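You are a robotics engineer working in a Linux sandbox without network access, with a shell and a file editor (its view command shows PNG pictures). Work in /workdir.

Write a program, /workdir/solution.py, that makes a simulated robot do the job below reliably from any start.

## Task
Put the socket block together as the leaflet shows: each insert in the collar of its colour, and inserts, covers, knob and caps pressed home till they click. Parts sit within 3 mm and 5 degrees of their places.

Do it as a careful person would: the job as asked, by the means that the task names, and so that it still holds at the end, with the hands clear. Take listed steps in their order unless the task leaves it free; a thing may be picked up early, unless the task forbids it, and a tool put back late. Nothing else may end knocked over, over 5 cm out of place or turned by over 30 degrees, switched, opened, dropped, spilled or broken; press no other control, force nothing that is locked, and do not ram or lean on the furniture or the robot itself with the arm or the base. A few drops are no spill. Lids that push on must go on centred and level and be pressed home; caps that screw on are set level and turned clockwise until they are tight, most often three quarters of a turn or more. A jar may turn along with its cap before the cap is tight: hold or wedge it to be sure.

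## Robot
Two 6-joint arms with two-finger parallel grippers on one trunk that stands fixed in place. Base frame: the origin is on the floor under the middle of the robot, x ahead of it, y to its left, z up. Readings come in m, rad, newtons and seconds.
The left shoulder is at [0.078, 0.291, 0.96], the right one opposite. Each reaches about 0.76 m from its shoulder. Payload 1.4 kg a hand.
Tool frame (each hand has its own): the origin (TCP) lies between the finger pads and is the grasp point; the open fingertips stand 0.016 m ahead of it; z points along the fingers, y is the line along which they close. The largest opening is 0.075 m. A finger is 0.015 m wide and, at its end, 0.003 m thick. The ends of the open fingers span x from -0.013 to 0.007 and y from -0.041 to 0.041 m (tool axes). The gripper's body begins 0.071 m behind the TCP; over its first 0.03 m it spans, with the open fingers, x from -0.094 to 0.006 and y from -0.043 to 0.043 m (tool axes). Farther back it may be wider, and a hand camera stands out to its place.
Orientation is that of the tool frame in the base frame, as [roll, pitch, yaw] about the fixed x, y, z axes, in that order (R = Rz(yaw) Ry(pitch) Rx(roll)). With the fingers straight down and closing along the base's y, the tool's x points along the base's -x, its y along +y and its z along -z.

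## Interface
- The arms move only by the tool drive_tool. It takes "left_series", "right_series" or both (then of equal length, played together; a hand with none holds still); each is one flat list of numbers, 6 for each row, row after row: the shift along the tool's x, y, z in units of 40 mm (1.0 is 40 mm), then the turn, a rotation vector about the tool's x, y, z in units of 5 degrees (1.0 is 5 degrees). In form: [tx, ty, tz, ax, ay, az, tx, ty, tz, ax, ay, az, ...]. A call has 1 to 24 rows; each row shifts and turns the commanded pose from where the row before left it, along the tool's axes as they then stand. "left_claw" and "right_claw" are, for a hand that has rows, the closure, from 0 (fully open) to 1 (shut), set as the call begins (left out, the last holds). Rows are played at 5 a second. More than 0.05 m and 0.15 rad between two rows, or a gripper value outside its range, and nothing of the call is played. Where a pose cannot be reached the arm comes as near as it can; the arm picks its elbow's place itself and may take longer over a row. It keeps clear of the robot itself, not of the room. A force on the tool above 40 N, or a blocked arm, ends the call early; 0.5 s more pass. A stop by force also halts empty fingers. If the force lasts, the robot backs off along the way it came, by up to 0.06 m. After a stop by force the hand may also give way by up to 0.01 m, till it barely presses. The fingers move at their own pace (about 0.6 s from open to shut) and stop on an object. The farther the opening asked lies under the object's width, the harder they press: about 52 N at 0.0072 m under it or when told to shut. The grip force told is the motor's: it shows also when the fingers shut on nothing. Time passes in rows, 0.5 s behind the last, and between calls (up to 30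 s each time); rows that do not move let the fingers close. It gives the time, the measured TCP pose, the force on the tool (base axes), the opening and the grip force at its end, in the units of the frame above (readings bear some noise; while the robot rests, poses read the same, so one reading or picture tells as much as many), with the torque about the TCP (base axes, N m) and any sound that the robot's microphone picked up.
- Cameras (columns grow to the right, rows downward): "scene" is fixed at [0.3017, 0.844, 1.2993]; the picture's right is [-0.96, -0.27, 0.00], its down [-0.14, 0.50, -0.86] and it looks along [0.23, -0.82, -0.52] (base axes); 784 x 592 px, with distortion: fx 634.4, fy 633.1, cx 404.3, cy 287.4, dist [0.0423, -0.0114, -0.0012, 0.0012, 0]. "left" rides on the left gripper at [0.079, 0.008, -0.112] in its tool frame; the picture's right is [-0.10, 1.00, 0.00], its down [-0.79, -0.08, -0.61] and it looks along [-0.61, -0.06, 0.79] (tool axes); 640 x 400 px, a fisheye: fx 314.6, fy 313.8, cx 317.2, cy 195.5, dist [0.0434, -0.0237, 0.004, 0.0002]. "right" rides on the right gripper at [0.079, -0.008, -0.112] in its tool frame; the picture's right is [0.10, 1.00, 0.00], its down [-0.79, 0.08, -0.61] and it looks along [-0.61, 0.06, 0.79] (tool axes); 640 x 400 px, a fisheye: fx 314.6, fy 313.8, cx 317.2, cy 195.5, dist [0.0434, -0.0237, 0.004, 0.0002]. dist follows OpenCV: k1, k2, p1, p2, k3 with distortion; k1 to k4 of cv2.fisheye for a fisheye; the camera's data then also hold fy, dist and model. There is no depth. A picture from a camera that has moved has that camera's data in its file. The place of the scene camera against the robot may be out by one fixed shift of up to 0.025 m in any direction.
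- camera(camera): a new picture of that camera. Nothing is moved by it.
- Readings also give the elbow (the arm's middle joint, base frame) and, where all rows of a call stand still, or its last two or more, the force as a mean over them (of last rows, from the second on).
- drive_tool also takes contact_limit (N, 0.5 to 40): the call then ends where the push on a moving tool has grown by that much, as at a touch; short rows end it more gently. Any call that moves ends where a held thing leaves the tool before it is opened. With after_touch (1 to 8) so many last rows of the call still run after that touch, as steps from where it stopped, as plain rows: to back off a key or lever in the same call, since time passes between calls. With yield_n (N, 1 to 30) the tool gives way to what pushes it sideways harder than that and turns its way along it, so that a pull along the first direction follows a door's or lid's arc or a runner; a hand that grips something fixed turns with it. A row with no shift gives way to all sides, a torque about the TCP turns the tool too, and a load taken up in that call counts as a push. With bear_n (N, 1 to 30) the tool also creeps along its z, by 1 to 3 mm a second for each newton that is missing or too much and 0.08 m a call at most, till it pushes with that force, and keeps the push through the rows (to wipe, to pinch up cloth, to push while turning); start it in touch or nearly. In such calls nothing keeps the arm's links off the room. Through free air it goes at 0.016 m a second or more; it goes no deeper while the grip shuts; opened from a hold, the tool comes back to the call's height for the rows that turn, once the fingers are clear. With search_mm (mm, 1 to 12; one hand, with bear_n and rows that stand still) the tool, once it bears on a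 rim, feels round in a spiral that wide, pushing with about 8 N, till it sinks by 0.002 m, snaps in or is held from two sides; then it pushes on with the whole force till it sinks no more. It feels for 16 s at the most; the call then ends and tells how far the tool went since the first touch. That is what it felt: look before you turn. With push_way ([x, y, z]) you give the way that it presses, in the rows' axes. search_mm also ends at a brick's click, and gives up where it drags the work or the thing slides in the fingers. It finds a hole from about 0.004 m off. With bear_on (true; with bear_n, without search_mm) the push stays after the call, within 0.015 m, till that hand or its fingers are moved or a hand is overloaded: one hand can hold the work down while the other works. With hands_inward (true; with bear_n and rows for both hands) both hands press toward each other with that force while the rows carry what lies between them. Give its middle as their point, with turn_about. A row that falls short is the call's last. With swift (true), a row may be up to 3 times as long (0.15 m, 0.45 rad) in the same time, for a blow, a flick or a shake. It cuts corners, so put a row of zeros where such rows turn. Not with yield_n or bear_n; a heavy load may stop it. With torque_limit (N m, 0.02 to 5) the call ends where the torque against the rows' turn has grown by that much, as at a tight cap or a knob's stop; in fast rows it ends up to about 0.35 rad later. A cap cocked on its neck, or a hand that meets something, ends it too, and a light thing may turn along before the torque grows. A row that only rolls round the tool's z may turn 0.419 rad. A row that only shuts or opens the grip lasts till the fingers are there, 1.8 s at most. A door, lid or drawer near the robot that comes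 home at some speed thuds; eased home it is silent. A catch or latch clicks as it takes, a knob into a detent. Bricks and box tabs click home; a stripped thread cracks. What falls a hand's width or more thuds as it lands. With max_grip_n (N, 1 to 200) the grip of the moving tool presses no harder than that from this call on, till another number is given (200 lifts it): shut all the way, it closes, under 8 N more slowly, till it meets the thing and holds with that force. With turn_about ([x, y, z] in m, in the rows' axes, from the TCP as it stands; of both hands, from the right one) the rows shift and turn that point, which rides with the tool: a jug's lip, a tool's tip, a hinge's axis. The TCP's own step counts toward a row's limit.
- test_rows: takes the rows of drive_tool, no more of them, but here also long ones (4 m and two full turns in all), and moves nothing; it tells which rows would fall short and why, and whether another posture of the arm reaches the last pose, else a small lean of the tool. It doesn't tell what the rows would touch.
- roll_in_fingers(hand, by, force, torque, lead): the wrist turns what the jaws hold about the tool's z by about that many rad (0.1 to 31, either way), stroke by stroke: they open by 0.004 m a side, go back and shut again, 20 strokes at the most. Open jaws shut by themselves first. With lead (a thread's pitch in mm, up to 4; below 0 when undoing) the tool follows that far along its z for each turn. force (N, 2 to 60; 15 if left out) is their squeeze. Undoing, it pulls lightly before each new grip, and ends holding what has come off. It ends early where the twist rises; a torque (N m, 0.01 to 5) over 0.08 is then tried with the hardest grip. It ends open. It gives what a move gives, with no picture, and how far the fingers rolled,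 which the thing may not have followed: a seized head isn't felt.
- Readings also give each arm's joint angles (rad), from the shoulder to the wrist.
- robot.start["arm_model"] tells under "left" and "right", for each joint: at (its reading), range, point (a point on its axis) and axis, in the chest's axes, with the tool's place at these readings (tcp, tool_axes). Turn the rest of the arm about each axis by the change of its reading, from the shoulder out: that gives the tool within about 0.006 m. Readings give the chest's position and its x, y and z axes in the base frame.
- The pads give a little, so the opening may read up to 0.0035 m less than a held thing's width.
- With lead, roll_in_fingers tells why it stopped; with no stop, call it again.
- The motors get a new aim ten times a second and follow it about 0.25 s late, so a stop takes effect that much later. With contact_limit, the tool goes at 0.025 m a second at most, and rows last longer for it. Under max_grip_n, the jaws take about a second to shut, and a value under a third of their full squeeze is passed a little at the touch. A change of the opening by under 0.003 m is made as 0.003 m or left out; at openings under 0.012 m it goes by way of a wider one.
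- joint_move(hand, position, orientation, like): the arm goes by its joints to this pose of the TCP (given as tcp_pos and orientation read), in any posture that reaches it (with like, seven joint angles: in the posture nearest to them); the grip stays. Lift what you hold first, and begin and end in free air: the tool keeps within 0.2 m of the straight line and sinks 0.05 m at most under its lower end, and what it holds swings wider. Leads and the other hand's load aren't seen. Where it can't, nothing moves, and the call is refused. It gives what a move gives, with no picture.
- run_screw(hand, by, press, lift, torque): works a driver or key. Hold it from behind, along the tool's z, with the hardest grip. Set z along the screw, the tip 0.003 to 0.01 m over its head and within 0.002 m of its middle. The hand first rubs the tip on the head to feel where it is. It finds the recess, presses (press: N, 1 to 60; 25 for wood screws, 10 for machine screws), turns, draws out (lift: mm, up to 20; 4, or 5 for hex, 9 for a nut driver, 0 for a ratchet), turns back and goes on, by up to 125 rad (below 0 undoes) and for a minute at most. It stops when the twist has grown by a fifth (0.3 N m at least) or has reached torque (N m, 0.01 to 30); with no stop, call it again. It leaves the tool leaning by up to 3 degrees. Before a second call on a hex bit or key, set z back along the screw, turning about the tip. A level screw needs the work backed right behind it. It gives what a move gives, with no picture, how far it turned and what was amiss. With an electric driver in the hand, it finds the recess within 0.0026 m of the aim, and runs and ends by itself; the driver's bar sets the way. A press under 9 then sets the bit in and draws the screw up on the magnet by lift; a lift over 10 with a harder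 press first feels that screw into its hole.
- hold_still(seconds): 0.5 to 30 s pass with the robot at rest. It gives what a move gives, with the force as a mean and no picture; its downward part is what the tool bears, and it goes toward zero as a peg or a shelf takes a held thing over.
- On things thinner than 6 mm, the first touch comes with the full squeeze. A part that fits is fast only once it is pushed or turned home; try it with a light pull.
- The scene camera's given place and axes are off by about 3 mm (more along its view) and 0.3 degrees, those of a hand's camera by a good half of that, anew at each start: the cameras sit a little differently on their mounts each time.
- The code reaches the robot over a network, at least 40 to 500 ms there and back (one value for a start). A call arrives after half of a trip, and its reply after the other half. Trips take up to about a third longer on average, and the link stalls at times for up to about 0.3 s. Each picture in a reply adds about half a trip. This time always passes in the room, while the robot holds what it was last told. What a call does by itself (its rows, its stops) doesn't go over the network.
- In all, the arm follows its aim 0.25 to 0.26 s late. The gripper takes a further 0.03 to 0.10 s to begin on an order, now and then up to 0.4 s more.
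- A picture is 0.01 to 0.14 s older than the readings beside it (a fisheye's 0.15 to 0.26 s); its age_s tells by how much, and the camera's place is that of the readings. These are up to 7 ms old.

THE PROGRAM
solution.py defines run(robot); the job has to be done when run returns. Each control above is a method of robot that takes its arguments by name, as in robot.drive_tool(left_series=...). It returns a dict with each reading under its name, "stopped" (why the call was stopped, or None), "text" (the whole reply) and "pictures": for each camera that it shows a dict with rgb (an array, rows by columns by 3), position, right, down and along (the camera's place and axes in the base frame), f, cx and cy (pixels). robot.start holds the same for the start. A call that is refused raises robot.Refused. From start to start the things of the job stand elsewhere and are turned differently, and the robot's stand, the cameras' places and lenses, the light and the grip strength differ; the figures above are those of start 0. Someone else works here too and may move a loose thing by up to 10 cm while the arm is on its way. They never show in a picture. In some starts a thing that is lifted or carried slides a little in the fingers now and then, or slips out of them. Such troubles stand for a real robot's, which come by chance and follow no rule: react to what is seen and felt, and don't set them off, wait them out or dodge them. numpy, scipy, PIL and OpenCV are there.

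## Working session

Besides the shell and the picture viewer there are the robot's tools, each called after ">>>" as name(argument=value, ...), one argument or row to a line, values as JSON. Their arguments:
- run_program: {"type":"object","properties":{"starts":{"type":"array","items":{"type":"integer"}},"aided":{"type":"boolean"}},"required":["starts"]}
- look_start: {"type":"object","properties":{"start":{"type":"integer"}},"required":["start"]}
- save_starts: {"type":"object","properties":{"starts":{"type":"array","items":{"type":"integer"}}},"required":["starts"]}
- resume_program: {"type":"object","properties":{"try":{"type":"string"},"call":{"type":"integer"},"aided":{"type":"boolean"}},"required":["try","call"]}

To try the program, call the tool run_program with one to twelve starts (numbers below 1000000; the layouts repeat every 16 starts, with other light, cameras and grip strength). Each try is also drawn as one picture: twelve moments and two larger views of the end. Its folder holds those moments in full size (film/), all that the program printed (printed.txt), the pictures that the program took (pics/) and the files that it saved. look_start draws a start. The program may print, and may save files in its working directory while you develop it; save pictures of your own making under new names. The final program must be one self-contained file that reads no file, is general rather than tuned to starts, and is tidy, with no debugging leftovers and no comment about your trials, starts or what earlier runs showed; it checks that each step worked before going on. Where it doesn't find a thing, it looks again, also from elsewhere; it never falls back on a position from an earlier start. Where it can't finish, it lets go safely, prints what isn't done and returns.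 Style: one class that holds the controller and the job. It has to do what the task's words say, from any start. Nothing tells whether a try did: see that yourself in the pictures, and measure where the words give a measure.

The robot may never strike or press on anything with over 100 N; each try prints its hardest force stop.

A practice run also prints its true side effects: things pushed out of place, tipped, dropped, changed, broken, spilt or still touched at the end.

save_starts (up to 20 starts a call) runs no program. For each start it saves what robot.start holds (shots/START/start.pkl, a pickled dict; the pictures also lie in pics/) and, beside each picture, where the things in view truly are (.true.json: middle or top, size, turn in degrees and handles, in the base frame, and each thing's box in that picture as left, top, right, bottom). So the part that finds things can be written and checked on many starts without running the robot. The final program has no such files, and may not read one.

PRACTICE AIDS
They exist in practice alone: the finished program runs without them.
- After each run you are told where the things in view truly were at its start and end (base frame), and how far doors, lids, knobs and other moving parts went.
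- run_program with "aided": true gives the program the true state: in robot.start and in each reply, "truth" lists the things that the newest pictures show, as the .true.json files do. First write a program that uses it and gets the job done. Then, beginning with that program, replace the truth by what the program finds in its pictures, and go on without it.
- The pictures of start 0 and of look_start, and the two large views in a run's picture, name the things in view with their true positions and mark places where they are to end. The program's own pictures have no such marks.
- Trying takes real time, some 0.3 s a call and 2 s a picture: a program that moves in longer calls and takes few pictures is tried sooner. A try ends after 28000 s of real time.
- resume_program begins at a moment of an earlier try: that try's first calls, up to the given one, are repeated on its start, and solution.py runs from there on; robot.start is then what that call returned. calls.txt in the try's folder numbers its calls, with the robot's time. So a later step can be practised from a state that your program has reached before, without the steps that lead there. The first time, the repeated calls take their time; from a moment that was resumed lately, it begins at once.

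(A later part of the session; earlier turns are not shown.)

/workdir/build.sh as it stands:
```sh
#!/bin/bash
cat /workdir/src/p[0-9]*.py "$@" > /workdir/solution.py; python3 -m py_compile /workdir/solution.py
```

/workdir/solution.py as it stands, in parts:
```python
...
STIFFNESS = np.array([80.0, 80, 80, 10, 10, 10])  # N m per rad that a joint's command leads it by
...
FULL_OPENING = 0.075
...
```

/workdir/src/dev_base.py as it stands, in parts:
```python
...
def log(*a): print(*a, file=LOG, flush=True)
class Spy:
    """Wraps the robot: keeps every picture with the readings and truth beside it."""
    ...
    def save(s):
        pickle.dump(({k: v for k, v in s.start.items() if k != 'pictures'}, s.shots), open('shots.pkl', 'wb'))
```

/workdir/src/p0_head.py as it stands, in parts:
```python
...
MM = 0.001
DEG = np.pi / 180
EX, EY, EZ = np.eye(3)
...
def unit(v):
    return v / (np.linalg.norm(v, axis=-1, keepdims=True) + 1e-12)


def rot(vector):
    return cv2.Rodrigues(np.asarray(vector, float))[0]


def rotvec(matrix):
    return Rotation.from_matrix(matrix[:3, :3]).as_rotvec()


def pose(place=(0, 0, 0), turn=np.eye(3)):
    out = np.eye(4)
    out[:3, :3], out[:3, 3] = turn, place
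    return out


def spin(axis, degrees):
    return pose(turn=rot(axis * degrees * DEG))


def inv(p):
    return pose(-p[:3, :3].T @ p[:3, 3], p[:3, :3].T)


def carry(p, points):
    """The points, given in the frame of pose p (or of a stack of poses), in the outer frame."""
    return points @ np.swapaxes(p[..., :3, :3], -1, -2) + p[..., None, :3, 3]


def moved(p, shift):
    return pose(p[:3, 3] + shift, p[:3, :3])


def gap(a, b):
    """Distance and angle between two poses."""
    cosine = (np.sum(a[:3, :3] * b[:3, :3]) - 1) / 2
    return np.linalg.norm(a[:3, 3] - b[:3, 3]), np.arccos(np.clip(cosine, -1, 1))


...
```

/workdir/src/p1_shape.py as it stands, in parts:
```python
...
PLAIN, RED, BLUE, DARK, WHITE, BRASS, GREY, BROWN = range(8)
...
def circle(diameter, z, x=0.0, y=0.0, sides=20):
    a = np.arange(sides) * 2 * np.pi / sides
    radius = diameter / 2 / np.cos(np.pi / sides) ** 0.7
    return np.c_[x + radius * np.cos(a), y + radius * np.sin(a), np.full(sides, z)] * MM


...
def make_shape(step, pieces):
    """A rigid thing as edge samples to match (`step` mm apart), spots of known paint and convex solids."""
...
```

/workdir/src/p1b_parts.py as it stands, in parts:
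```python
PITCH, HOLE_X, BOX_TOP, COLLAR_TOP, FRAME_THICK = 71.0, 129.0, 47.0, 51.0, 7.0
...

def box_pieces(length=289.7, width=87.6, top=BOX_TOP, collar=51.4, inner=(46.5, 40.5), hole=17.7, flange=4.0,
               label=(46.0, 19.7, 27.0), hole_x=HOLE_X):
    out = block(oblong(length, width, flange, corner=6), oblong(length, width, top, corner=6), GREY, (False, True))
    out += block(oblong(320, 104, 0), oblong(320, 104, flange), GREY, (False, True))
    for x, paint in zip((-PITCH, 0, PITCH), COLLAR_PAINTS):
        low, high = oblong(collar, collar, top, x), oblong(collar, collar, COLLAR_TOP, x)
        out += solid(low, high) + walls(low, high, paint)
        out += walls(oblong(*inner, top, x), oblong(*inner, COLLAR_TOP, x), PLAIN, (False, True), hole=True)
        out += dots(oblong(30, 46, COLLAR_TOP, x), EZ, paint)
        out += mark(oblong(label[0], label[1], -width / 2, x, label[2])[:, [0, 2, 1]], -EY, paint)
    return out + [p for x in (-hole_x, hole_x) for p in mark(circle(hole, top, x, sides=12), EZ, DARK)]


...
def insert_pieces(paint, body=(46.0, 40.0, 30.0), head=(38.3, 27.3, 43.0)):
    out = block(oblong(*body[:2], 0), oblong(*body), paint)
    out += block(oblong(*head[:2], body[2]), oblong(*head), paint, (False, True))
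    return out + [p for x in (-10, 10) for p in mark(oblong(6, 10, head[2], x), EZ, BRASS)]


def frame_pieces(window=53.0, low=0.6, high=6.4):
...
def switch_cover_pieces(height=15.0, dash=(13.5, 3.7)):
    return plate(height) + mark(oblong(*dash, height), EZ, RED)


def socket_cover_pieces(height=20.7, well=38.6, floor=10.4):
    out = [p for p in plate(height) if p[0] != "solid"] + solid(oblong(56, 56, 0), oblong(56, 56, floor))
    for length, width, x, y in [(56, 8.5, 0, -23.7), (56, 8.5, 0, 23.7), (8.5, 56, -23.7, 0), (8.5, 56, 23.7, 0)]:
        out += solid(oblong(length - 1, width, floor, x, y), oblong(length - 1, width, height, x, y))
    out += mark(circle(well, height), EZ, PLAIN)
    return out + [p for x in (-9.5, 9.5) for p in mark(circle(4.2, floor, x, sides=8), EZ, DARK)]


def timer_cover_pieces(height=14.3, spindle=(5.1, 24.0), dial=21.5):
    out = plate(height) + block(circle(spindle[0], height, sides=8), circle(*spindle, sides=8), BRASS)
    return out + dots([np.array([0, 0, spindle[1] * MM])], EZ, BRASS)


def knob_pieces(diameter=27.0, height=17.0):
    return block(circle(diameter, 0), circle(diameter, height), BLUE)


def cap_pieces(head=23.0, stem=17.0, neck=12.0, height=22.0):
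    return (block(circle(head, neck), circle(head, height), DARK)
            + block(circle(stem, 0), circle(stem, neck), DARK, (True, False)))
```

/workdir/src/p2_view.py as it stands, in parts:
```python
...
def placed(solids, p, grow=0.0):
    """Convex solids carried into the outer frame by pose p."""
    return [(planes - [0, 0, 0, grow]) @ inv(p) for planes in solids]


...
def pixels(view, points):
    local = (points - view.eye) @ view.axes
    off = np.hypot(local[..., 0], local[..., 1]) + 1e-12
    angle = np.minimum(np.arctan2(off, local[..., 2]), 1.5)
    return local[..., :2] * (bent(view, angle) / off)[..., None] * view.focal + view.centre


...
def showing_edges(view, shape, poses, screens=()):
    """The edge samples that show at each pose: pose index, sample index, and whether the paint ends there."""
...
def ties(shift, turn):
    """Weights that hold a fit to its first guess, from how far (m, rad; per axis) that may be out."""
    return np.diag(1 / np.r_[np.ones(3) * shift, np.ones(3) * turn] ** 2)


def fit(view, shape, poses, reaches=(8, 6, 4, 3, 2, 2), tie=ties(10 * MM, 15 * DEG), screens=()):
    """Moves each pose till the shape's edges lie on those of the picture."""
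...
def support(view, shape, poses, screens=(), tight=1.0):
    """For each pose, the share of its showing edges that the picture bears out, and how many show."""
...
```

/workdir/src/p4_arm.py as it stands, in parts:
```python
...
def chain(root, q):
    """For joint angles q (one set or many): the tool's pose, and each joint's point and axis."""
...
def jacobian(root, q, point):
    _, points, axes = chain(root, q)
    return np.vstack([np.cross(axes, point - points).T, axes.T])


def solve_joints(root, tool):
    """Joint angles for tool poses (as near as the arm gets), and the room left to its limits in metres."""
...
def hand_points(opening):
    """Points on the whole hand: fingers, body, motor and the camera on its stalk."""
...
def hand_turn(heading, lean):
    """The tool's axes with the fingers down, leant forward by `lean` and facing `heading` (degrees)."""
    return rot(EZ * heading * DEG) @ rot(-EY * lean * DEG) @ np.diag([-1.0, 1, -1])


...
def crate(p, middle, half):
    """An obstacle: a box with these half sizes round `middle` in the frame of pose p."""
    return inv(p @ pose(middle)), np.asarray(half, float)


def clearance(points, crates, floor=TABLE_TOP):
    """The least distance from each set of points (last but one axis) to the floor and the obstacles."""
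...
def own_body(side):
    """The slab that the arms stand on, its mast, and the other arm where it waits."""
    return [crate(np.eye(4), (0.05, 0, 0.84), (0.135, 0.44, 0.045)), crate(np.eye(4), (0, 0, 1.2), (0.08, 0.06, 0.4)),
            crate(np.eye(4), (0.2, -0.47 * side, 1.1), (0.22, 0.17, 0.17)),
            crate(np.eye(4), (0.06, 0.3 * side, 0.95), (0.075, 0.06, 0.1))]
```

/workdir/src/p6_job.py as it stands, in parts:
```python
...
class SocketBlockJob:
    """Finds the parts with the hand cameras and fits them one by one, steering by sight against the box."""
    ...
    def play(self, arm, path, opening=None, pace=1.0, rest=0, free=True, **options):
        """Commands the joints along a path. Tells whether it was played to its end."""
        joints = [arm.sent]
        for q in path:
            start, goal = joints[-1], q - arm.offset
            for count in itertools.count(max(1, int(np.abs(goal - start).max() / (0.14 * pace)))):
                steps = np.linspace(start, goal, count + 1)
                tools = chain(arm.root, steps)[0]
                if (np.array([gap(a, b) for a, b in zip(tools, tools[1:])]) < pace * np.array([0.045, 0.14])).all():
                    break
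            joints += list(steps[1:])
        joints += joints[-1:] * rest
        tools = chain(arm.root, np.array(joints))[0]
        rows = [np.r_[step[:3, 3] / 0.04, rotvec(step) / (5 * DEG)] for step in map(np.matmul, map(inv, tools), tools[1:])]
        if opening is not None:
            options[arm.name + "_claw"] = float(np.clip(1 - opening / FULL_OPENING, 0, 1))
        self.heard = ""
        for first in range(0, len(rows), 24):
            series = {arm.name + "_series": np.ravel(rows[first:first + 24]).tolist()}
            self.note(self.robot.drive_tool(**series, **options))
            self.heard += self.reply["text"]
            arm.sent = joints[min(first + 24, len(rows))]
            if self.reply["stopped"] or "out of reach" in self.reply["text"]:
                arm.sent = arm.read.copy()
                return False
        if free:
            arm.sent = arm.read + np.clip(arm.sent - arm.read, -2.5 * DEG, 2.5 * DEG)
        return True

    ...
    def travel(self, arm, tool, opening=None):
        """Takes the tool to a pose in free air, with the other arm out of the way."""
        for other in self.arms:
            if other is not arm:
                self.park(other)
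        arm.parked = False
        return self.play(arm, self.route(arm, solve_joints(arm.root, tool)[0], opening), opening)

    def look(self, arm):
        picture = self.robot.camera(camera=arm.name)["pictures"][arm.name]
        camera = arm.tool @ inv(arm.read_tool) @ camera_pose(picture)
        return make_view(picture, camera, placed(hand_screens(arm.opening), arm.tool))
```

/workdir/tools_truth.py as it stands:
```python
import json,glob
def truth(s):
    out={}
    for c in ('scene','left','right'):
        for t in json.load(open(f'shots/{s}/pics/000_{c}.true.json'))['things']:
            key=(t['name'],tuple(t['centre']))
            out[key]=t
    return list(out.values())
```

View /workdir/v/s.png

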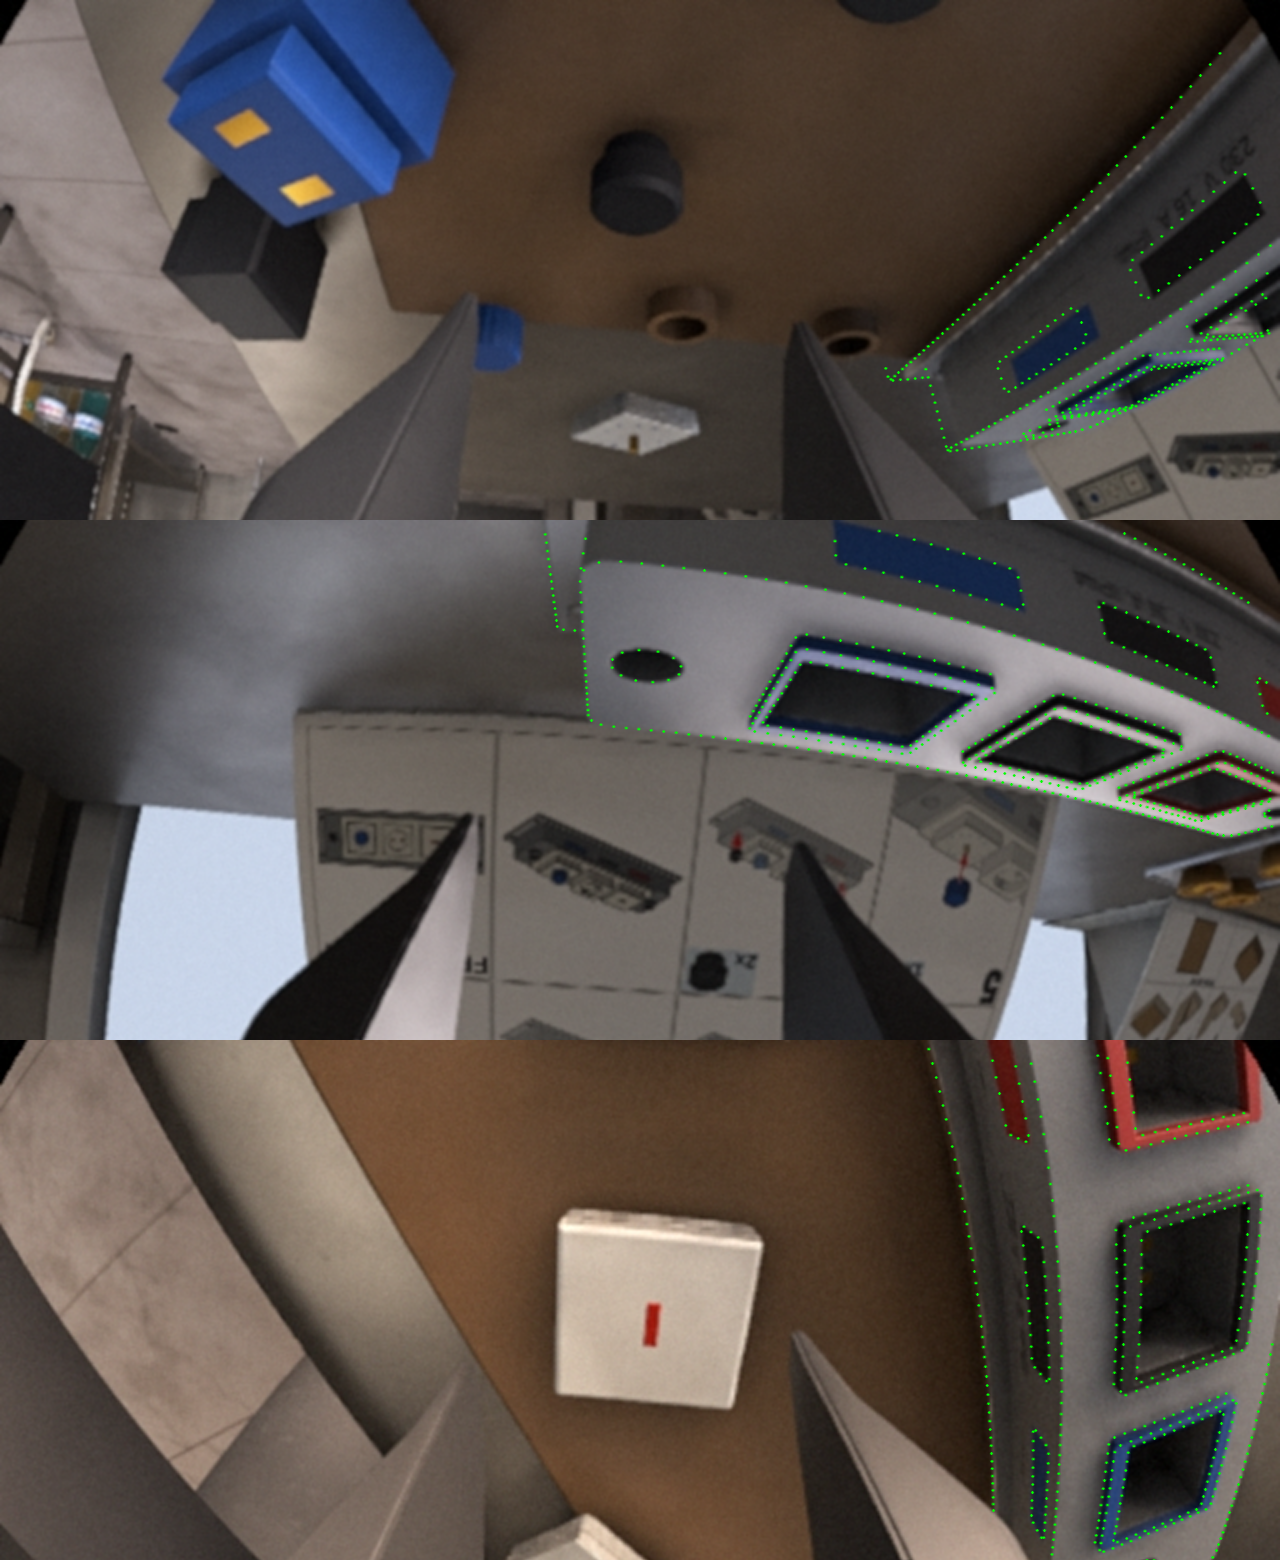

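```bash
cd /workdir && sed -i 's/def box_pieces(length=289.7, width=87.6, top=BOX_TOP, collar=51.4, inner=(46.5, 40.5), hole=17.7, flange=4.0,/def box_pieces(length=289.4, width=88.0, top=BOX_TOP, collar=51.7, inner=(46.5, 40.7), hole=18.0, flange=8.1,/; s/label=(46.0, 19.7, 27.0), hole_x=HOLE_X/label=(45.8, 11.6, 33.8), hole_x=HOLE_X/' src/p1b_parts.py && python3 - <<'E'
from tools_truth import truth
ab={'wall box':'BOX','cover frame':'FR','switch insert':'wI','socket insert':'sI','timer insert':'tI','switch cover':'wC','socket cover':'sC','timer cover':'tC','timer knob':'K','blanking cap':'c'}
for s in range(16):
    o=[]
    for n in ab:
        for t in truth(s):
            if t['name']==n: o.append(f"{ab[n]}({t['centre'][0]*1000:.0f},{t['centre'][1]*1000:.0f},{t['centre'][2]*1000-740:.0f};{t['yaw']:.0f}{'/%d'%t['tilt'] if t.get('tilt') else ''})")
    print(s,' '.join(o))
E
```

```text
0 BOX(596,132,37;-98) FR(564,362,25;-8) wI(521,243,33;-98) sI(380,81,33;39) tI(383,-100,28;-52/15) wC(452,175,20;153) sC(400,275,22;-139) tC(499,-197,12;-166) K(601,-93,20;-136) c(622,-183,11;-112) c(413,-42,23;59)
1 BOX(611,56,37;-89) FR(545,278,25;1) wI(514,133,33;-68) sI(357,-30,20;-106/90) tI(465,-35,33;115) wC(415,76,20;48) sC(437,158,22;-89) tC(439,-210,19;-135/11) K(554,-232,8;-115) c(525,-45,23;-171) c(640,-154,23;-61)
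2 BOX(580,-54,37;-88) FR(488,211,25;-1) wI(428,105,33;114) sI(382,-278,21;149) tI(427,304,21;-161) wC(376,4,20;-91) sC(332,121,22;104/20) tC(337,-87,24;-113) K(434,10,20;-6) c(485,-230,23;59) c(290,-204,11;-75/180)
3 BOX(642,-29,37;-78/6) FR(493,247,25;7) wI(480,122,33;-83) sI(345,-184,20;104/90) tI(386,-86,33;123) wC(395,5,20;49) sC(361,103,22;6) tC(536,-338,12;160) K(438,-220,20;-163) c(466,-111,23;-8) c(487,-30,23;-120)
4 BOX(484,95,37;-90) FR(422,318,25;0) wI(391,405,21;64) sI(306,-187,20;164/90) tI(257,290,30;12/26) wC(334,117,20;-117) sC(382,215,22;-115) tC(259,8,21;-70/16) K(442,-166,8;118) c(234,-63,11;169/180) c(370,-26,23;-67)
5 BOX(518,130,37;-84) FR(434,346,25;6) wI(419,141,33;-127) sI(437,52,33;-84) tI(426,-173,21;38) wC(355,-141,16;-61/13) sC(324,215,22;-108) tC(315,-34,23;-121/17) K(402,-38,20;96) c(597,-74,23;-86) c(524,-191,11;4)
6 BOX(538,11,37;-85) FR(456,227,25;5) wI(425,119,33;-79) sI(410,-215,33;-111) tI(540,-323,21;-170) wC(351,22,20;-85) sC(325,121,22;7) tC(345,-76,24;-18) K(336,-248,15;-74/34) c(453,-9,23;76) c(412,-345,11;-76)
7 BOX(525,43,37;-94) FR(480,270,25;-4) wI(444,150,33;-94) sI(456,-216,27;55/19) tI(341,-127,33;92) wC(354,72,20;-94) sC(312,215,20;-31/15) tC(330,-31,24;-165) K(328,-197,8;-120) c(437,-32,23;-4) c(396,-81,23;22)
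8 BOX(572,-34,37;-86) FR(496,184,25;4) wI(462,96,33;-63) sI(582,-286,28;94/24) tI(426,-165,33;-54) wC(445,-35,20;16) sC(394,60,22;-86) tC(421,-315,18;-159/13) K(368,-41,20;139) c(632,-229,23;89) c(522,-324,11;39)
9 BOX(587,112,37;-91) FR(530,336,25;-1) wI(374,25,33;114) sI(457,90,33;121) tI(395,-227,21;12) wC(385,119,20;-97) sC(426,245,22;-118) tC(545,-232,12;156) K(374,-68,20;17) c(616,-141,11;-40) c(453,-237,11;-78)
10 BOX(571,39,37;-83) FR(482,253,25;7) wI(391,-95,33;177) sI(496,-84,33;4) tI(481,43,33;-83) wC(398,32,20;-83) sC(387,122,22;-83) tC(391,-171,24;-41) K(492,-308,8;18) c(644,-172,23;28) c(391,-26,23;82)
11 BOX(608,-78,35;-87/6) FR(481,230,25;0) wI(454,107,33;-90) sI(535,130,33;-37) tI(477,-129,33;30) wC(317,30,17;99/17) sC(369,138,22;170) tC(438,13,24;89) K(379,-283,8;26) c(478,-286,11;2) c(540,-286,11;-96)
12 BOX(477,-39,37;-90) FR(415,184,25;0) wI(389,49,33;-90) sI(378,-329,21;-56) tI(369,-26,33;-21) wC(281,-22,20;26) sC(251,65,19;104/16) tC(512,-287,21;-71/15) K(284,-262,20;-142) c(335,-211,23;-72) c(272,-215,23;-105)
13 BOX(527,-27,37;-91) FR(468,197,25;-1) wI(439,75,33;-91) sI(428,-43,33;-114) tI(296,-106,29;2/27) wC(324,-17,20;-95) sC(356,81,22;-91) tC(547,-249,24;-67) K(321,-204,20;-171) c(332,-300,12;96/90) c(417,-343,11;38)
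14 BOX(566,128,37;-97) FR(532,357,25;-7) wI(490,239,33;-97) sI(598,-80,33;40) tI(369,70,33;-151) wC(357,173,20;-177) sC(378,271,22;-89) tC(446,-3,24;-30) K(393,-72,20;45) c(460,-111,11;-67) c(450,127,23;152)
15 BOX(584,95,37;-90) FR(522,318,25;0) wI(483,-58,33;14) sI(447,-173,21;-37) tI(495,110,33;-90) wC(361,165,18;165/17) sC(507,412,10;-17) tC(446,21,24;-20) K(319,-138,8;-68/180) c(425,-43,23;0) c(686,-135,11;17/180)
```

```bash
cd /workdir && python3 - <<'E'
from tools_truth import truth
import numpy as np
for s in range(16):
    T=truth(s)
    print(s,[ (t['name'][:14],t.get('centre',t.get('top')),t['size'],t['yaw']) for t in T if t['name'] in('brown parts board','baking tray','socket block leaflet')])
print(sorted({t['name'] for s in range(16) for t in truth(s)}))
print([t for t in truth(3) if 'board' in t['name'] or 'pizza' in t['name']])
E
cat runs/007_start15/dev.log | head -20; sed -n 1,12p runs/007_start3/calls.txt | cut -c1-200
```

```text
0 [('brown parts bo', [0.525, 0.157, 0.751], [0.5, 0.28, 0.023], -98.0)]
1 [('brown parts bo', [0.536, 0.07, 0.751], [0.5, 0.28, 0.023], -89.0)]
2 [('brown parts bo', [0.474, 0.003, 0.751], [0.5, 0.28, 0.023], -91.0)]
3 [('brown parts bo', [0.505, 0.039, 0.751], [0.5, 0.28, 0.023], -83.0)]
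4 [('brown parts bo', [0.41, 0.11, 0.751], [0.5, 0.28, 0.023], -90.0)]
5 [('brown parts bo', [0.443, 0.138, 0.751], [0.5, 0.28, 0.023], -84.0)]
6 [('brown parts bo', [0.463, 0.019, 0.751], [0.5, 0.28, 0.023], -85.0)]
7 [('brown parts bo', [0.452, 0.064, 0.751], [0.5, 0.28, 0.023], -94.0)]
8 [('brown parts bo', [0.497, -0.024, 0.751], [0.5, 0.28, 0.023], -86.0)]
9 [('brown parts bo', [0.513, 0.129, 0.751], [0.5, 0.28, 0.023], -91.0)]
10 [('brown parts bo', [0.496, 0.045, 0.751], [0.5, 0.28, 0.023], -83.0)]
11 [('brown parts bo', [0.47, 0.022, 0.751], [0.5, 0.28, 0.023], -90.0)]
12 [('brown parts bo', [0.403, -0.024, 0.751], [0.5, 0.28, 0.023], -90.0)]
13 [('brown parts bo', [0.453, -0.01, 0.751], [0.5, 0.28, 0.023], -91.0)]
14 [('brown parts bo', [0.494, 0.153, 0.751], [0.5, 0.28, 0.023], -97.0)]
15 [('brown parts bo', [0.51, 0.11, 0.751], [0.5, 0.28, 0.023], -90.0)]
['blanking cap', 'brown parts board', 'cover frame', 'socket cover', 'socket insert', 'switch cover', 'switch insert', 'tart', 'timer cover', 'timer insert', 'timer knob', 'wall box']
[{'name': 'brown parts board', 'centre': [0.505, 0.039, 0.751], 'size': [0.5, 0.28, 0.023], 'yaw': -83.0, 'tilt': 0, 'foot_top_z': [0.74, 0.763], 'box': [289, 82, 612, 255]}]
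   call 25 t 42.9 stopped in row 11 (left hand): the arm was blocked; the commanded pose is now the measured one ['stops so far: 1', 'stopped in row 11 (left hand): the arm was blocked; the commanded pose is now the measured one']
   call 27 t 47.4 stopped in row 16 (left hand): the arm was blocked; the commanded pose is now the measured one ['stops so far: 2', 'stopped in row 16 (left hand): the arm was blocked; the commanded pose is now the measured one']
   call 28 t 48.6 None ['stops so far: 2']
   call 30 t 49.5 None ['left hand out of reach, approached as far as the arm can: row 1 (row 1: joint 3, 4 at its end (1 is at the shoulder); short by 0.023 m and 0.035 rad)', 'stops so far: 2']
   call 31 t 51.1 None ['stops so far: 2']
   call 33 t 52.1 None ['left hand out of reach, approached as far as the arm can: row 1 (row 1: joint 3, 4 at its end (1 is at the shoulder); short by 0.024 m and 0.035 rad)', 'stops so far: 2']
   call 34 t 54.0 None ['stops so far: 2']
   call 36 t 54.9 None ['left hand out of reach, approached as far as the arm can: row 1 (row 1: joint 3, 4 at its end (1 is at the shoulder); short by 0.023 m and 0.035 rad)', 'stops so far: 2']
   call 37 t 57.1 None ['stops so far: 2']
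   call 39 t 58.1 None ['left hand out of reach, approached as far as the arm can: row 1 (row 1: joint 3, 4 at its end (1 is at the shoulder); short by 0.023 m and 0.035 rad)', 'stops so far: 2']
   call 40 t 60.1 None ['stops so far: 2']
   call 42 t 61.2 None ['left hand out of reach, approached as far as the arm can: row 1 (row 1: joint 3, 4 at its end (1 is at the shoulder); short by 0.023 m and 0.035 rad)', 'stops so far: 2']
   call 43 t 64.4 None ['stops so far: 2']
   call 45 t 65.3 None ['left hand out of reach, approached as far as the arm can: row 1 (row 1: joint 3, 4 at its end (1 is at the shoulder); short by 0.023 m and 0.035 rad)', 'stops so far: 2']
   call 46 t 70.2 None ['stops so far: 2']
   call 48 t 71.2 None ['left hand out of reach, approached as far as the arm can: row 1 (row 1: joint 3, 4 at its end (1 is at the shoulder); short by 0.023 m and 0.035 rad)', 'stops so far: 2']
   call 49 t 73.3 None ['stops so far: 2']
   call 51 t 74.3 None ['left hand out of reach, approached as far as the arm can: row 1 (row 1: joint 3, 4 at its end (1 is at the shoulder); short by 0.024 m and 0.035 rad)', 'stops so far: 2']
   call 52 t 77.9 None ['stops so far: 2']
   call 54 t 78.9 None ['left hand out of reach, approached as far as the arm can: row 1 (row 1: joint 3, 4 at its end (1 is at the shoulder); short by 0.023 m and 0.035 rad)', 'stops so far: 2']
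1 2.2 s drive_tool
2 4.7 s drive_tool
3 5.1 s camera
4 7.4 s drive_tool
5 7.9 s camera
6 10.3 s drive_tool
7 10.8 s camera
8 13.7 s drive_tool
9 14.1 s camera
10 16.8 s drive_tool
11 17.3 s camera
12 21.1 s drive_tool
```

```bash
cd /workdir && cat > src/p5_plan.py <<'E'


# ---------------------------------------------------------------- the parts, and ways to hold them

PAD = np.array([-0.5, 0, 8.5]) * MM  # middle of a finger's 15 mm square end, in the tool's frame
SIDE_RESTS = [spin(EX, 90), spin(EX, -90)]
END_RESTS = [spin(EY, 90), spin(EY, -90)]
UPRIGHT, UPSIDE_DOWN = np.eye(4), spin(EX, 180)


def make_grips(holds):
    """Tool poses in a part's frame. A hold is (heading, x, z, width, fitting), in degrees and mm.

    A hold for fitting keeps the fingers above z; any other has their ends centred there and comes from all round.
    """
    rows = []
    for heading, x, z, width, fitting in holds:
        for back, lean in itertools.product((0, 180), range(-40, 56, 5) if fitting else range(-180, 180, 10)):
            rise = 7.5 * (abs(np.cos(lean * DEG)) + abs(np.sin(lean * DEG))) * fitting
            tool = pose(np.array([x, 0, z + rise]) * MM, hand_turn(heading + back, lean)) @ pose(-PAD)
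            rows.append((tool, width * MM, fitting))
    tools, widths, fitting = map(np.array, zip(*rows))
    return Record(tool=tools, width=widths, fitting=fitting)


def make_part(name, pieces, seats, entry, turns, holds, rests, clicks=True):
    """`seats` are its places (x, z) on the box, `entry` is the height at which it meets the rim there (mm)."""
    return Record(name=name, pieces=pieces, shape=make_shape(1.5, pieces), rough=make_shape(4, pieces), pose=None,
                  seats=[pose((x * MM, 0, z * MM)) for x, z in seats], entry=(entry - seats[0][1]) * MM,
                  turns=np.array([spin(EZ, 360 * k / turns) for k in range(turns)]), grips=make_grips(holds),
                  rests=[UPRIGHT] + rests, clicks=clicks, seat=None)


def make_parts():
    """The parts in the order in which they go on."""
    parts = []
    for name, paint, x in (("socket", DARK, 0), ("switch", RED, -PITCH), ("timer", BLUE, PITCH)):
        holds = [(90, 0, 31.5, 38.3, True), (0, 0, 31.5, 27.3, True), (90, 0, 20, 46, False), (0, 0, 20, 40, False)]
        parts.append(make_part(name + " insert", insert_pieces(paint), [(x, 21)], COLLAR_TOP, 2, holds,
                               SIDE_RESTS + END_RESTS + [UPSIDE_DOWN]))
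    parts.append(make_part("frame", frame_pieces(), [(0, BOX_TOP)], COLLAR_TOP, 2, [(90, 35.5, 1.5, 18, True)], [], False))
    for name, pieces, x, turns in (("socket", socket_cover_pieces(), 0, 2), ("switch", switch_cover_pieces(), -PITCH, 2),
                                   ("timer", timer_cover_pieces(), PITCH, 4)):
        holds = [(heading, 0, z, 56, z < 5) for heading in (90, 0)[:4 // turns] for z in (3, 8)]
        parts.append(make_part(name + " cover", pieces, [(x, 54)], 64, turns, holds, SIDE_RESTS + END_RESTS + [UPSIDE_DOWN]))
    parts.append(make_part("knob", knob_pieces(), [(PITCH, 68.3)], 78, 24, [(90, 0, 3.5, 27, True), (90, 0, 8.5, 27, False)],
                           SIDE_RESTS + [UPSIDE_DOWN]))
    for _ in range(2):
        parts.append(make_part("cap", cap_pieces(), [(-HOLE_X, 35), (HOLE_X, 35)], BOX_TOP, 24,
                               [(90, 0, 13.5, 23, True), (90, 0, 16, 23, False)], SIDE_RESTS + [UPSIDE_DOWN]))
    return parts


def resting(shape, turn, spot):
    """The pose of a shape that lies turned this way with its middle over a spot of the floor."""
    middle = turn[:3, :3] @ shape.middle
    return moved(turn, spot - [middle[0], middle[1], (shape.points @ turn[2, :3]).min()])


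def way_up(tools):
    """The way nearest to straight up that slides the fingers off what lies between them."""
    return unit(EZ - tools[..., :3, 1] * tools[..., 2:3, 1])


def grip_costs(arm, part, poses, crates, spare, usable=True):
    """For each pose of a part and each grip: how awkward that is for the arm, or infinity where it cannot be done."""
    grips = part.grips
    costs = np.full((len(poses), len(grips.tool)), np.inf)
    level = np.abs(poses[:, 2, :3] @ grips.tool[:, :3, 1].T) < 0.62
    n, g = np.nonzero(level & (poses[:, 2, :3] @ grips.tool[:, :3, 2].T < -0.5) & usable)
    tools = poses[n] @ grips.tool[g]
    raised = tools.copy()
    raised[:, :3, 3] += 0.03 * way_up(tools)
    room = np.minimum(solve_joints(arm.root, tools)[1], solve_joints(arm.root, raised)[1])
    for width in np.unique(grips.width):
        k = np.flatnonzero((room > 4 * MM) & (grips.width[g] == width))
        if len(k):
            points = hand_points(min(width + spare, FULL_OPENING))
            tip = points[:, 2] > -0.02
            near, far = (clearance(carry(tools[k], points[which]), crates + own_body(arm.side)) for which in (tip, ~tip))
            cost = (0.6 * (1 + tools[k, 2, 2]) + 1.5 * np.exp(-room[k] / 0.012) + 2 * tools[k, 2, 1] ** 2
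                    + 2 * np.exp(-np.abs(far) / 0.008) + 0.5 * np.exp(-np.abs(near) / 0.002))
            costs[n[k], g[k]] = np.where((near > 0.5 * MM) & (far > 4 * MM), cost, np.inf)
    return costs
E
cat > src/p7_work.py <<'E'

    # ------------------------------------------------------------ fine work

    def steer(self, arm, goal, aim, tolerance, opening=None):
        """Brings the tool to the pose that aim() sees for it. Against friction, each joint always arrives from one side."""
        q = solve_joints(arm.root, goal)[0]
        rise = solve_joints(arm.root, moved(goal, 0.008 * way_up(goal)))[0] - q
        way = np.where(rise > 1e-3, -1, 1)
        back = -way * np.maximum(np.abs(rise), 2 * arm.drag + np.array([0.6, 0.3, 0.3, 0.4, 0.5, 0.6]) * DEG)
        command = q + way * arm.drag
        self.travel(arm, chain(arm.root, command + back)[0], opening)
        for attempt in range(8):
            self.play(arm, [command + back, command + back, command], rest=1)
            goal = aim()
            if goal is None:
                return None
            shift, turn = gap(goal @ pose(PAD), arm.tool @ pose(PAD))
            log('    steer', attempt, 1000 * ((goal @ pose(PAD))[:3, 3] - (arm.tool @ pose(PAD))[:3, 3]), np.degrees(rotvec(goal @ inv(arm.tool))), 'lead', np.degrees(arm.sent - arm.read) * 10)
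            if shift + 0.025 * turn < tolerance * (1 + attempt / 4):
                break
            command = command + solve_joints(arm.root, goal)[0] - arm.q
        return goal

    def follow(self, arm, tool, **options):
        """A short move that keeps the lead which the joints' commands have over them."""
        lead = arm.sent - arm.read
        return self.play(arm, [solve_joints(arm.root, tool)[0] + lead], **options)

    def crates(self, skip=None):
        loose = [p for p in self.parts if p is not skip and p.pose is not None]
        out = [crate(p.pose, p.shape.middle, p.shape.half) for p in loose]
        out += [crate(self.box, np.array(middle) * MM, np.array(half) * MM)
                for middle, half in (((0, 0, 23.5), (145, 44, 23.5)), ((0, 0, 4), (160, 52, 4)), ((0, 0, 49), (97, 26, 2)))]
        return out + [crate(self.board, (0, 0, 0.006), (0.25, 0.14, 0.006))]
E
cat > src/dev_exp.py <<'E'
def seek(v,shape,g,n=24,sd=1.5,turn=3,reaches=(12,8,6,4,3),screens=(),tie=ties(15*MM,6*DEG),fine=None):
    rng=np.random.default_rng(0)
    P=np.array([g]+[pose(v.eye)@pose(turn=rot(rng.normal(0,sd*DEG,3)))@pose(-v.eye)@g@spin(EZ,rng.normal(0,turn)) for k in range(n)])
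    P=fit(v,shape,P,reaches,tie,screens); sc,m=support(v,shape,P,screens); b=np.argmax(sc*np.sqrt(m)); shape=fine or shape; p=fit(v,shape,P[b],(3,2,2,2),tie,screens)[0]; sc,m=support(v,shape,p,screens)
    return p,sc[0],m[0]
def show(v,name,*items):
    k=2; im=cv2.resize(v.rgb[:,:,::-1],None,fx=k,fy=k,interpolation=cv2.INTER_CUBIC)
    for shape,p,screens in items:
        h,i,_=showing_edges(v,shape,p[None],screens)
        for u in pixels(v,carry(p,shape.at[i])): cv2.circle(im,(int((u[0]+.5)*k*4-2),int((u[1]+.5)*k*4-2)),3,(0,255,0),-1,cv2.LINE_AA,2)
    cv2.imwrite(name+'.jpg',im[:560])
TN={'frame':'cover frame','knob':'timer knob','cap':'blanking cap'}
def setup(robot):
    r=Spy(robot); J=SocketBlockJob(r); J.parts=make_parts(); T=list(r.truth.values())
    def tp(t,h): return pose(np.array(t['centre'])-[0,0,h/2],rot(EZ*t['yaw']*DEG))
    J.box=tp(r.truth['wall box'],.051); J.board=tp(r.truth['brown parts board'],.023) if 'brown parts board' in r.truth else moved(J.box,(-.074,.015,-.012))
    for p in J.parts:
        t=[t for t in T if t['name']==TN.get(p.name,p.name)]
        if t: T.remove(t[0]); p.pose=tp(t[0],t[0]['size'][2])
    J.box_shape=make_shape(3,box_pieces()); J.box_rough=make_shape(7,box_pieces())
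    return r,J
def direct(J,part,seat):
    best=(np.inf,)
    for arm in J.arms:
        a=grip_costs(arm,part,part.pose@part.turns,J.crates(part),.014); b=grip_costs(arm,part,J.box@seat@part.turns,J.crates(part),.005,part.grips.fitting)
        c=a.min(0)+b.min(0); g=c.argmin()
        if c[g]<best[0]: best=c[g],arm,g,part.turns[a[:,g].argmin()],part.turns[b[:,g].argmin()]
    return best
def pick(r,J,part,seat):
    c,arm,g,t0,t1=direct(J,part,seat); G=part.grips.tool[g]; w=part.grips.width[g]
    log(part.name,arm.name,c,'lean',np.degrees(np.arccos(-G[2,2])),w)
    part.pose=part.pose@t0; wide=[2.0]
    def aim():
        v=J.look(arm); p,sc,n=seek(v,part.rough,part.pose,sd=wide[0],fine=part.shape); wide[0]=.5; part.pose=p; log('   part',round(sc,2),n); show(v,f'v{r.n:03d}',(part.shape,p,()))
        return moved(p@G,0.022*way_up(p@G))
    r.tag='pick '+part.name
    J.steer(arm,moved(part.pose@G,0.03*EZ),aim,1.5*MM,min(w+.02,.075))
    J.follow(arm,part.pose@G,pace=.3,rest=1); log('   at grip',1000*((part.pose@G)[:3,3]-arm.tool[:3,3]))
    J.look(arm)
    J.play(arm,[],opening=0,rest=4); log('   closed',arm.opening*1000,J.reply[arm.name+'_grip_force'])
    arm.hold=inv(arm.tool)@part.pose
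    J.play(arm,[solve_joints(arm.root,moved(arm.tool,.04*EZ))[0]],pace=.5,rest=1)
    v=J.look(arm); p,sc,n=seek(v,part.rough,arm.tool@arm.hold,sd=.7,turn=1,reaches=(8,6,4,3),fine=part.shape); show(v,f'v{r.n:03d}',(part.shape,p,()))
    arm.hold=inv(arm.tool)@p; log('   in hand',round(sc,2),n,1000*(arm.hold[:3,3]-inv(G)[:3,3]),np.degrees(rotvec(arm.hold@G)))
    arm.load=carry(arm.hold,part.shape.points)
    return arm,t1
def see(r,J,arm,part,wide=.4):
    v=J.look(arm); p=fit(v,part.shape,arm.tool@arm.hold,(4,3,2,2),screens=J.scr)[0]; s1=support(v,part.shape,p,J.scr)[0][0]; arm.hold=inv(arm.tool)@p; scr=placed(part.shape.solids,p,1*MM)
    J.box,sc,n=seek(v,J.box_rough,J.box,n=16 if wide>1 else 3,sd=wide,turn=wide,screens=scr,fine=J.box_shape); show(v,f'v{r.n:03d}',(part.shape,p,J.scr),(J.box_shape,J.box,scr))
    rel=inv(J.box)@p; log('   seen',r.n,round(s1,2),round(sc,2),n,'rel',1000*rel[:3,3],np.degrees(Rotation.from_matrix(rel[:3,:3]).as_euler('xyz')))
    return rel
def hover(r,J,arm,part,seat,t1,h=.005):
    r.tag='hover '+part.name; wide=[2.0]; up=[.02]; J.scr=[]
    def aim():
        see(r,J,arm,part,wide[0]); wide[0]=.4
        return J.box@seat@pose((0,0,part.entry+h))@t1@inv(arm.hold)
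    J.travel(arm,J.box@seat@pose((0,0,part.entry+.025))@t1@inv(arm.hold)); J.play(arm,[],rest=1)
    return J.steer(arm,aim(),aim,.4*MM)
def run(robot):
    r,J=setup(robot); part=J.parts[1]; seat=part.seats[0]
    try:
        arm,t1=pick(r,J,part,seat)
        goal=hover(r,J,arm,part,seat,t1); lead=arm.sent-arm.read; up=J.box[:3,2]
        for d in (4,8,12,20,28,35):
            J.play(arm,[solve_joints(arm.root,moved(goal,-up*d*MM))[0]+lead],pace=.3,rest=1,free=False)
            log('down',d,(arm.tool[:3,3]-goal[:3,3])@J.box[:3,:3]*1000,arm.force)
            J.scr=placed(J.box_shape.solids[:1],J.box,-3*MM); see(r,J,arm,part)
        for F in (4,8,12,16,20):
            tau=jacobian(arm.root,arm.q,(arm.tool@pose(PAD))[:3,3])[:3].T@(-up*F)
            J.play(arm,[arm.q+np.sign(tau)*arm.drag*(np.abs(tau)>.05)+tau/STIFFNESS],pace=.4,rest=1,free=False)
            log('press',F,(arm.tool[:3,3]-goal[:3,3])@J.box[:3,:3]*1000,arm.force); see(r,J,arm,part)
            if 'click' in J.heard: break
        J.play(arm,[arm.q],pace=.6,rest=1); J.play(arm,[],opening=arm.opening+.008,rest=2); J.follow(arm,moved(arm.tool,.04*up),rest=1); J.look(arm)
    finally: r.save()
E
./build.sh src/dev_base.py src/dev_exp.py && python3 - <<'E'
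import re
s=open('/workdir/src/p6_job.py').read()
s=s.replace('''"out of reach" in self.reply["text"]''','''arm.name + " hand out of reach" in self.reply["text"]''')
open('/workdir/src/p6_job.py','w').write(s.rstrip('\n')+'\n')
E
./build.sh src/dev_base.py src/dev_exp.py
```

```text
(no output)
```

>>> run_program(
  starts=[12],
  aided=true,
)

```text
start 12: the program ran to its end; ended at 58 s after 61 calls; force stops 0; side effects: none; picture: runs/008_start12/film.png
truly, at the start (base frame, m): wall box middle [0.477, -0.039, 0.777], turned -90.0 degrees; cover frame middle [0.415, 0.184, 0.765], turned 0.0 degrees; switch insert middle [0.389, 0.049, 0.773], turned -90.0 degrees; socket insert middle [0.378, -0.329, 0.761], turned -56.0 degrees; timer insert middle [0.369, -0.026, 0.773], turned -21.0 degrees; switch cover middle [0.281, -0.022, 0.76], turned 26.0 degrees; socket cover middle [0.251, 0.065, 0.759], turned 104.0 degrees; timer cover middle [0.512, -0.287, 0.761], turned -71.0 degrees; timer knob middle [0.284, -0.262, 0.76], turned -142.0 degrees; blanking cap middle [0.335, -0.211, 0.763], turned -72.0 degrees; blanking cap middle [0.272, -0.215, 0.763], turned -105.0 degrees; brown parts board middle [0.403, -0.024, 0.751], turned -90.0 degrees
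truly, at the end (base frame, m): wall box middle [0.477, -0.039, 0.777], turned -90.0 degrees; cover frame middle [0.415, 0.184, 0.765], turned 0.0 degrees; switch insert middle [0.477, 0.031, 0.811], turned -90.0 degrees; socket insert middle [0.378, -0.329, 0.761], turned -56.0 degrees; timer insert middle [0.369, -0.026, 0.773], turned -21.0 degrees; switch cover middle [0.281, -0.022, 0.76], turned 26.0 degrees; socket cover middle [0.25, 0.065, 0.759], turned 104.0 degrees; timer cover middle [0.512, -0.287, 0.761], turned -72.0 degrees; timer knob middle [0.284, -0.262, 0.76], turned -142.0 degrees; blanking cap middle [0.335, -0.211, 0.763], turned -72.0 degrees; blanking cap middle [0.272, -0.215, 0.763], turned -105.0 degrees; brown parts board middle [0.403, -0.024, 0.751], turned -90.0 degrees; socket block leaflet middle [0.764, -0.085, 0.873], turned -107.0 degrees; tart middle [0.516, 0.383, 0.754], turned 147.0 degrees; tart middle [0.6, 0.382, 0.754], turned -99.0 degrees; tart middle [0.684, 0.383, 0.754], turned 15.0 degrees
```

```bash
cd /workdir && cat runs/008_start12/dev.log; ls runs/008_start12/*.jpg | xargs -n1 basename | tr '\n' ' '; cat runs/008_start12/printed.txt
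```

```text
switch insert left 0.3838504223926038 lean 19.999999999999993 0.0383
   part 0.82 250.5
    steer 0 [  6.2 -14.5  -2.8] [-2.6 -4.5  0.8] lead [ 3.7  5.0  4.4 -4.9  1.2  4.9]
   part 0.78 259.5
    steer 1 [-3.3  1.4  1.2] [ 0.5 -0.1  0.7] lead [ 1.6  0.8 10.6 -3.9  6.4 -0.1]
   part 0.77 259.5
    steer 2 [ 1.3 -0.7  2.0] [-0.6 -0.0 -0.8] lead [ 3.2 -0.6  8.4 -3.0  2.3  3.0]
   part 0.77 259.5
    steer 3 [-0.4 -0.2 -1.2] [ 0.4 -0.1  0.2] lead [ 3.2  1.3  8.9 -4.9  2.1  5.0]
   at grip [ 1.1 -3.1 -1.1]
   closed 44.5 53.5
   in hand 0.68 230.5 [ 0.3 -4.4  1.8] [ 3.5  1.1 -0.1]
   seen 18 0.71 0.88 740.0 rel [-83.1  -8.3  78.9] [  2.7  -1.9 178.9]
   seen 21 0.69 0.89 697.5 rel [-69.8   1.1  53.9] [  0.4   0.9 179.1]
    steer 0 [-1.5  0.5  2.0] [ 0.9 -0.4  0.9] lead [ 2.2  6.1  2.8 -2.6  3.7 -0.2]
   seen 23 0.69 0.9 683.5 rel [-70.9   0.1  55.2] [  0.2   1.1 179.2]
    steer 1 [-0.3 -0.7  0.8] [ 1.0 -0.1  0.8] lead [ 1.7  3.7  5.5 -4.9  3.1  1.7]
   seen 25 0.71 0.9 683.0 rel [-69.3  -0.1  55.6] [   0.0   -0.6 -179.5]
    steer 2 [0.1 2.2 0.3] [-0.5 -0.1 -0.5] lead [ 2.1  4.6  3.9 -1.1  6.9  2.0]
   seen 27 0.67 0.89 665.5 rel [-73.8  -0.8  49.4] [   0.4   -1.1 -179.9]
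    steer 3 [ 0.2 -1.7  6.6] [-1.1 -0.4 -0.2] lead [ 2.3 -3.9  5.6 -2.4  2.7  2.4]
   seen 29 0.7 0.9 696.0 rel [-70.6  -2.2  59.1] [ -0.3   1.0 179.5]
    steer 4 [ 2.6 -0.5 -2.9] [1.0 0.4 0.5] lead [ 3.7  4.4 -2.9 -0.7  1.4  4.6]
   seen 31 0.69 0.9 680.0 rel [-70.6  -0.4  55.4] [  0.7   0.1 179.8]
    steer 5 [-0.2  0.3  0.5] [ 0.1 -0.7  0.2] lead [  3.2  -2.5   8.4 -10.1   4.6   3.4]
   seen 33 0.68 0.9 676.0 rel [-71.8   2.1  54.7] [  -0.4   -0.5 -179.5]
    steer 6 [-1.9 -0.5  1.2] [-0.4  0.3 -0.5] lead [ 2.0 -5.3 10.3 -8.5  1.9  3.7]
   seen 35 0.7 0.91 685.0 rel [-70.6   1.7  58.8] [  -0.3   -0.3 -179.3]
    steer 7 [-1.3  0.6 -2.9] [-0.3  0.3 -0.7] lead [ 0.6 -1.4  9.1 -4.1  4.9  1.6]
down 4 [-1.0  0.7 -3.8] [-0.1 -0.9  0.2]
   seen 37 0.71 0.89 679.5 rel [-74.1   1.0  52.4] [  -0.6   -2.8 -178.3]
down 8 [-1.2  0.6 -6.5] [ 0.2 -0.4  1.4]
   seen 39 0.68 0.88 678.5 rel [-73.4   1.8  50.0] [  -1.2   -1.5 -179.6]
down 12 [-1.2  0.7 -7.8] [ 0.7 -1.3  4.2]
   seen 41 0.68 0.89 660.0 rel [-74.0  -0.3  49.2] [   0.3   -2.3 -178.6]
down 20 [-1.4  0.6 -8.3] [ 0.3 -1.6  6.2]
   seen 43 0.67 0.89 661.5 rel [-74.1  -0.6  49.4] [   0.3   -2.3 -178.3]
down 28 [-1.1  0.4 -9.0] [-0.4 -1.8  8.6]
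   seen 45 0.66 0.89 661.5 rel [-74.0  -0.5  49.4] [   0.3   -2.2 -178.7]
down 35 [-0.8  0.5 -9.5] [-0.4 -1.6 10.9]
   seen 47 0.67 0.89 661.5 rel [-74.0  -0.5  49.3] [   0.6   -2.4 -178.4]
press 4 [-0.2 -0.5 -9.3] [-0.4 -0.3  6.8]
   seen 49 0.67 0.89 661.5 rel [-74.1  -0.6  49.3] [   0.8   -2.5 -178.1]
press 8 [  0.3  -1.3 -10.4] [-2.4  1.1  9.6]
   seen 51 0.67 0.89 659.0 rel [-74.2  -0.6  49.3] [   1.0   -2.7 -178.2]
press 12 [  1.7  -2.1 -11.9] [-1.7  0.6 12.5]
   seen 53 0.66 0.89 659.0 rel [-74.1  -0.4  49.2] [   0.8   -2.8 -178.1]
press 16 [  2.8  -2.6 -13.1] [ 1.4 -2.0 18.7]
   seen 55 0.66 0.89 654.5 rel [-73.9  -0.1  48.9] [   0.7   -3.3 -178.3]
press 20 [  3.0  -3.9 -14.8] [-0.7  0.7 20.9]
   seen 57 0.7 0.89 656.0 rel [-74.2  -0.1  48.8] [   0.9   -3.9 -177.4]
v004.jpg v006.jpg v008.jpg v010.jpg v015.jpg v018.jpg v021.jpg v023.jpg v025.jpg v027.jpg v029.jpg v031.jpg v033.jpg v035.jpg v037.jpg v039.jpg v041.jpg v043.jpg v045.jpg v047.jpg v049.jpg v051.jpg v053.jpg v055.jpg v057.jpg 
```

```bash
cd /workdir/runs/008_start12 && ls pics | grep png | tr '\n' ' ' && python3 -c "
import cv2,numpy as np,glob
ims=[cv2.imread(f'v{n:03d}.jpg')[:,200:1100] for n in (15,35,41,57)]
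P=sorted(glob.glob('pics/*_left.png'))
ims+=[cv2.resize(cv2.imread(p),None,fx=2,fy=2,interpolation=cv2.INTER_CUBIC)[:560,200:1100] for p in (P[5],P[-1])]
cv2.imwrite('/workdir/v/s.png',np.vstack([np.hstack(ims[i:i+2]) for i in (0,2,4)]))"
```

```text
000_left.png 000_right.png 000_scene.png 005_left.png 007_left.png 009_left.png 012_left.png 014_left.png 018_left.png 021_left.png 025_left.png 027_left.png 030_left.png 032_left.png 034_left.png 037_left.png 039_left.png 041_left.png 044_left.png 046_left.png 048_left.png 050_left.png 053_left.png 055_left.png 057_left.png 059_left.png 062_left.png 064_left.png 066_left.png 071_left.png 
```

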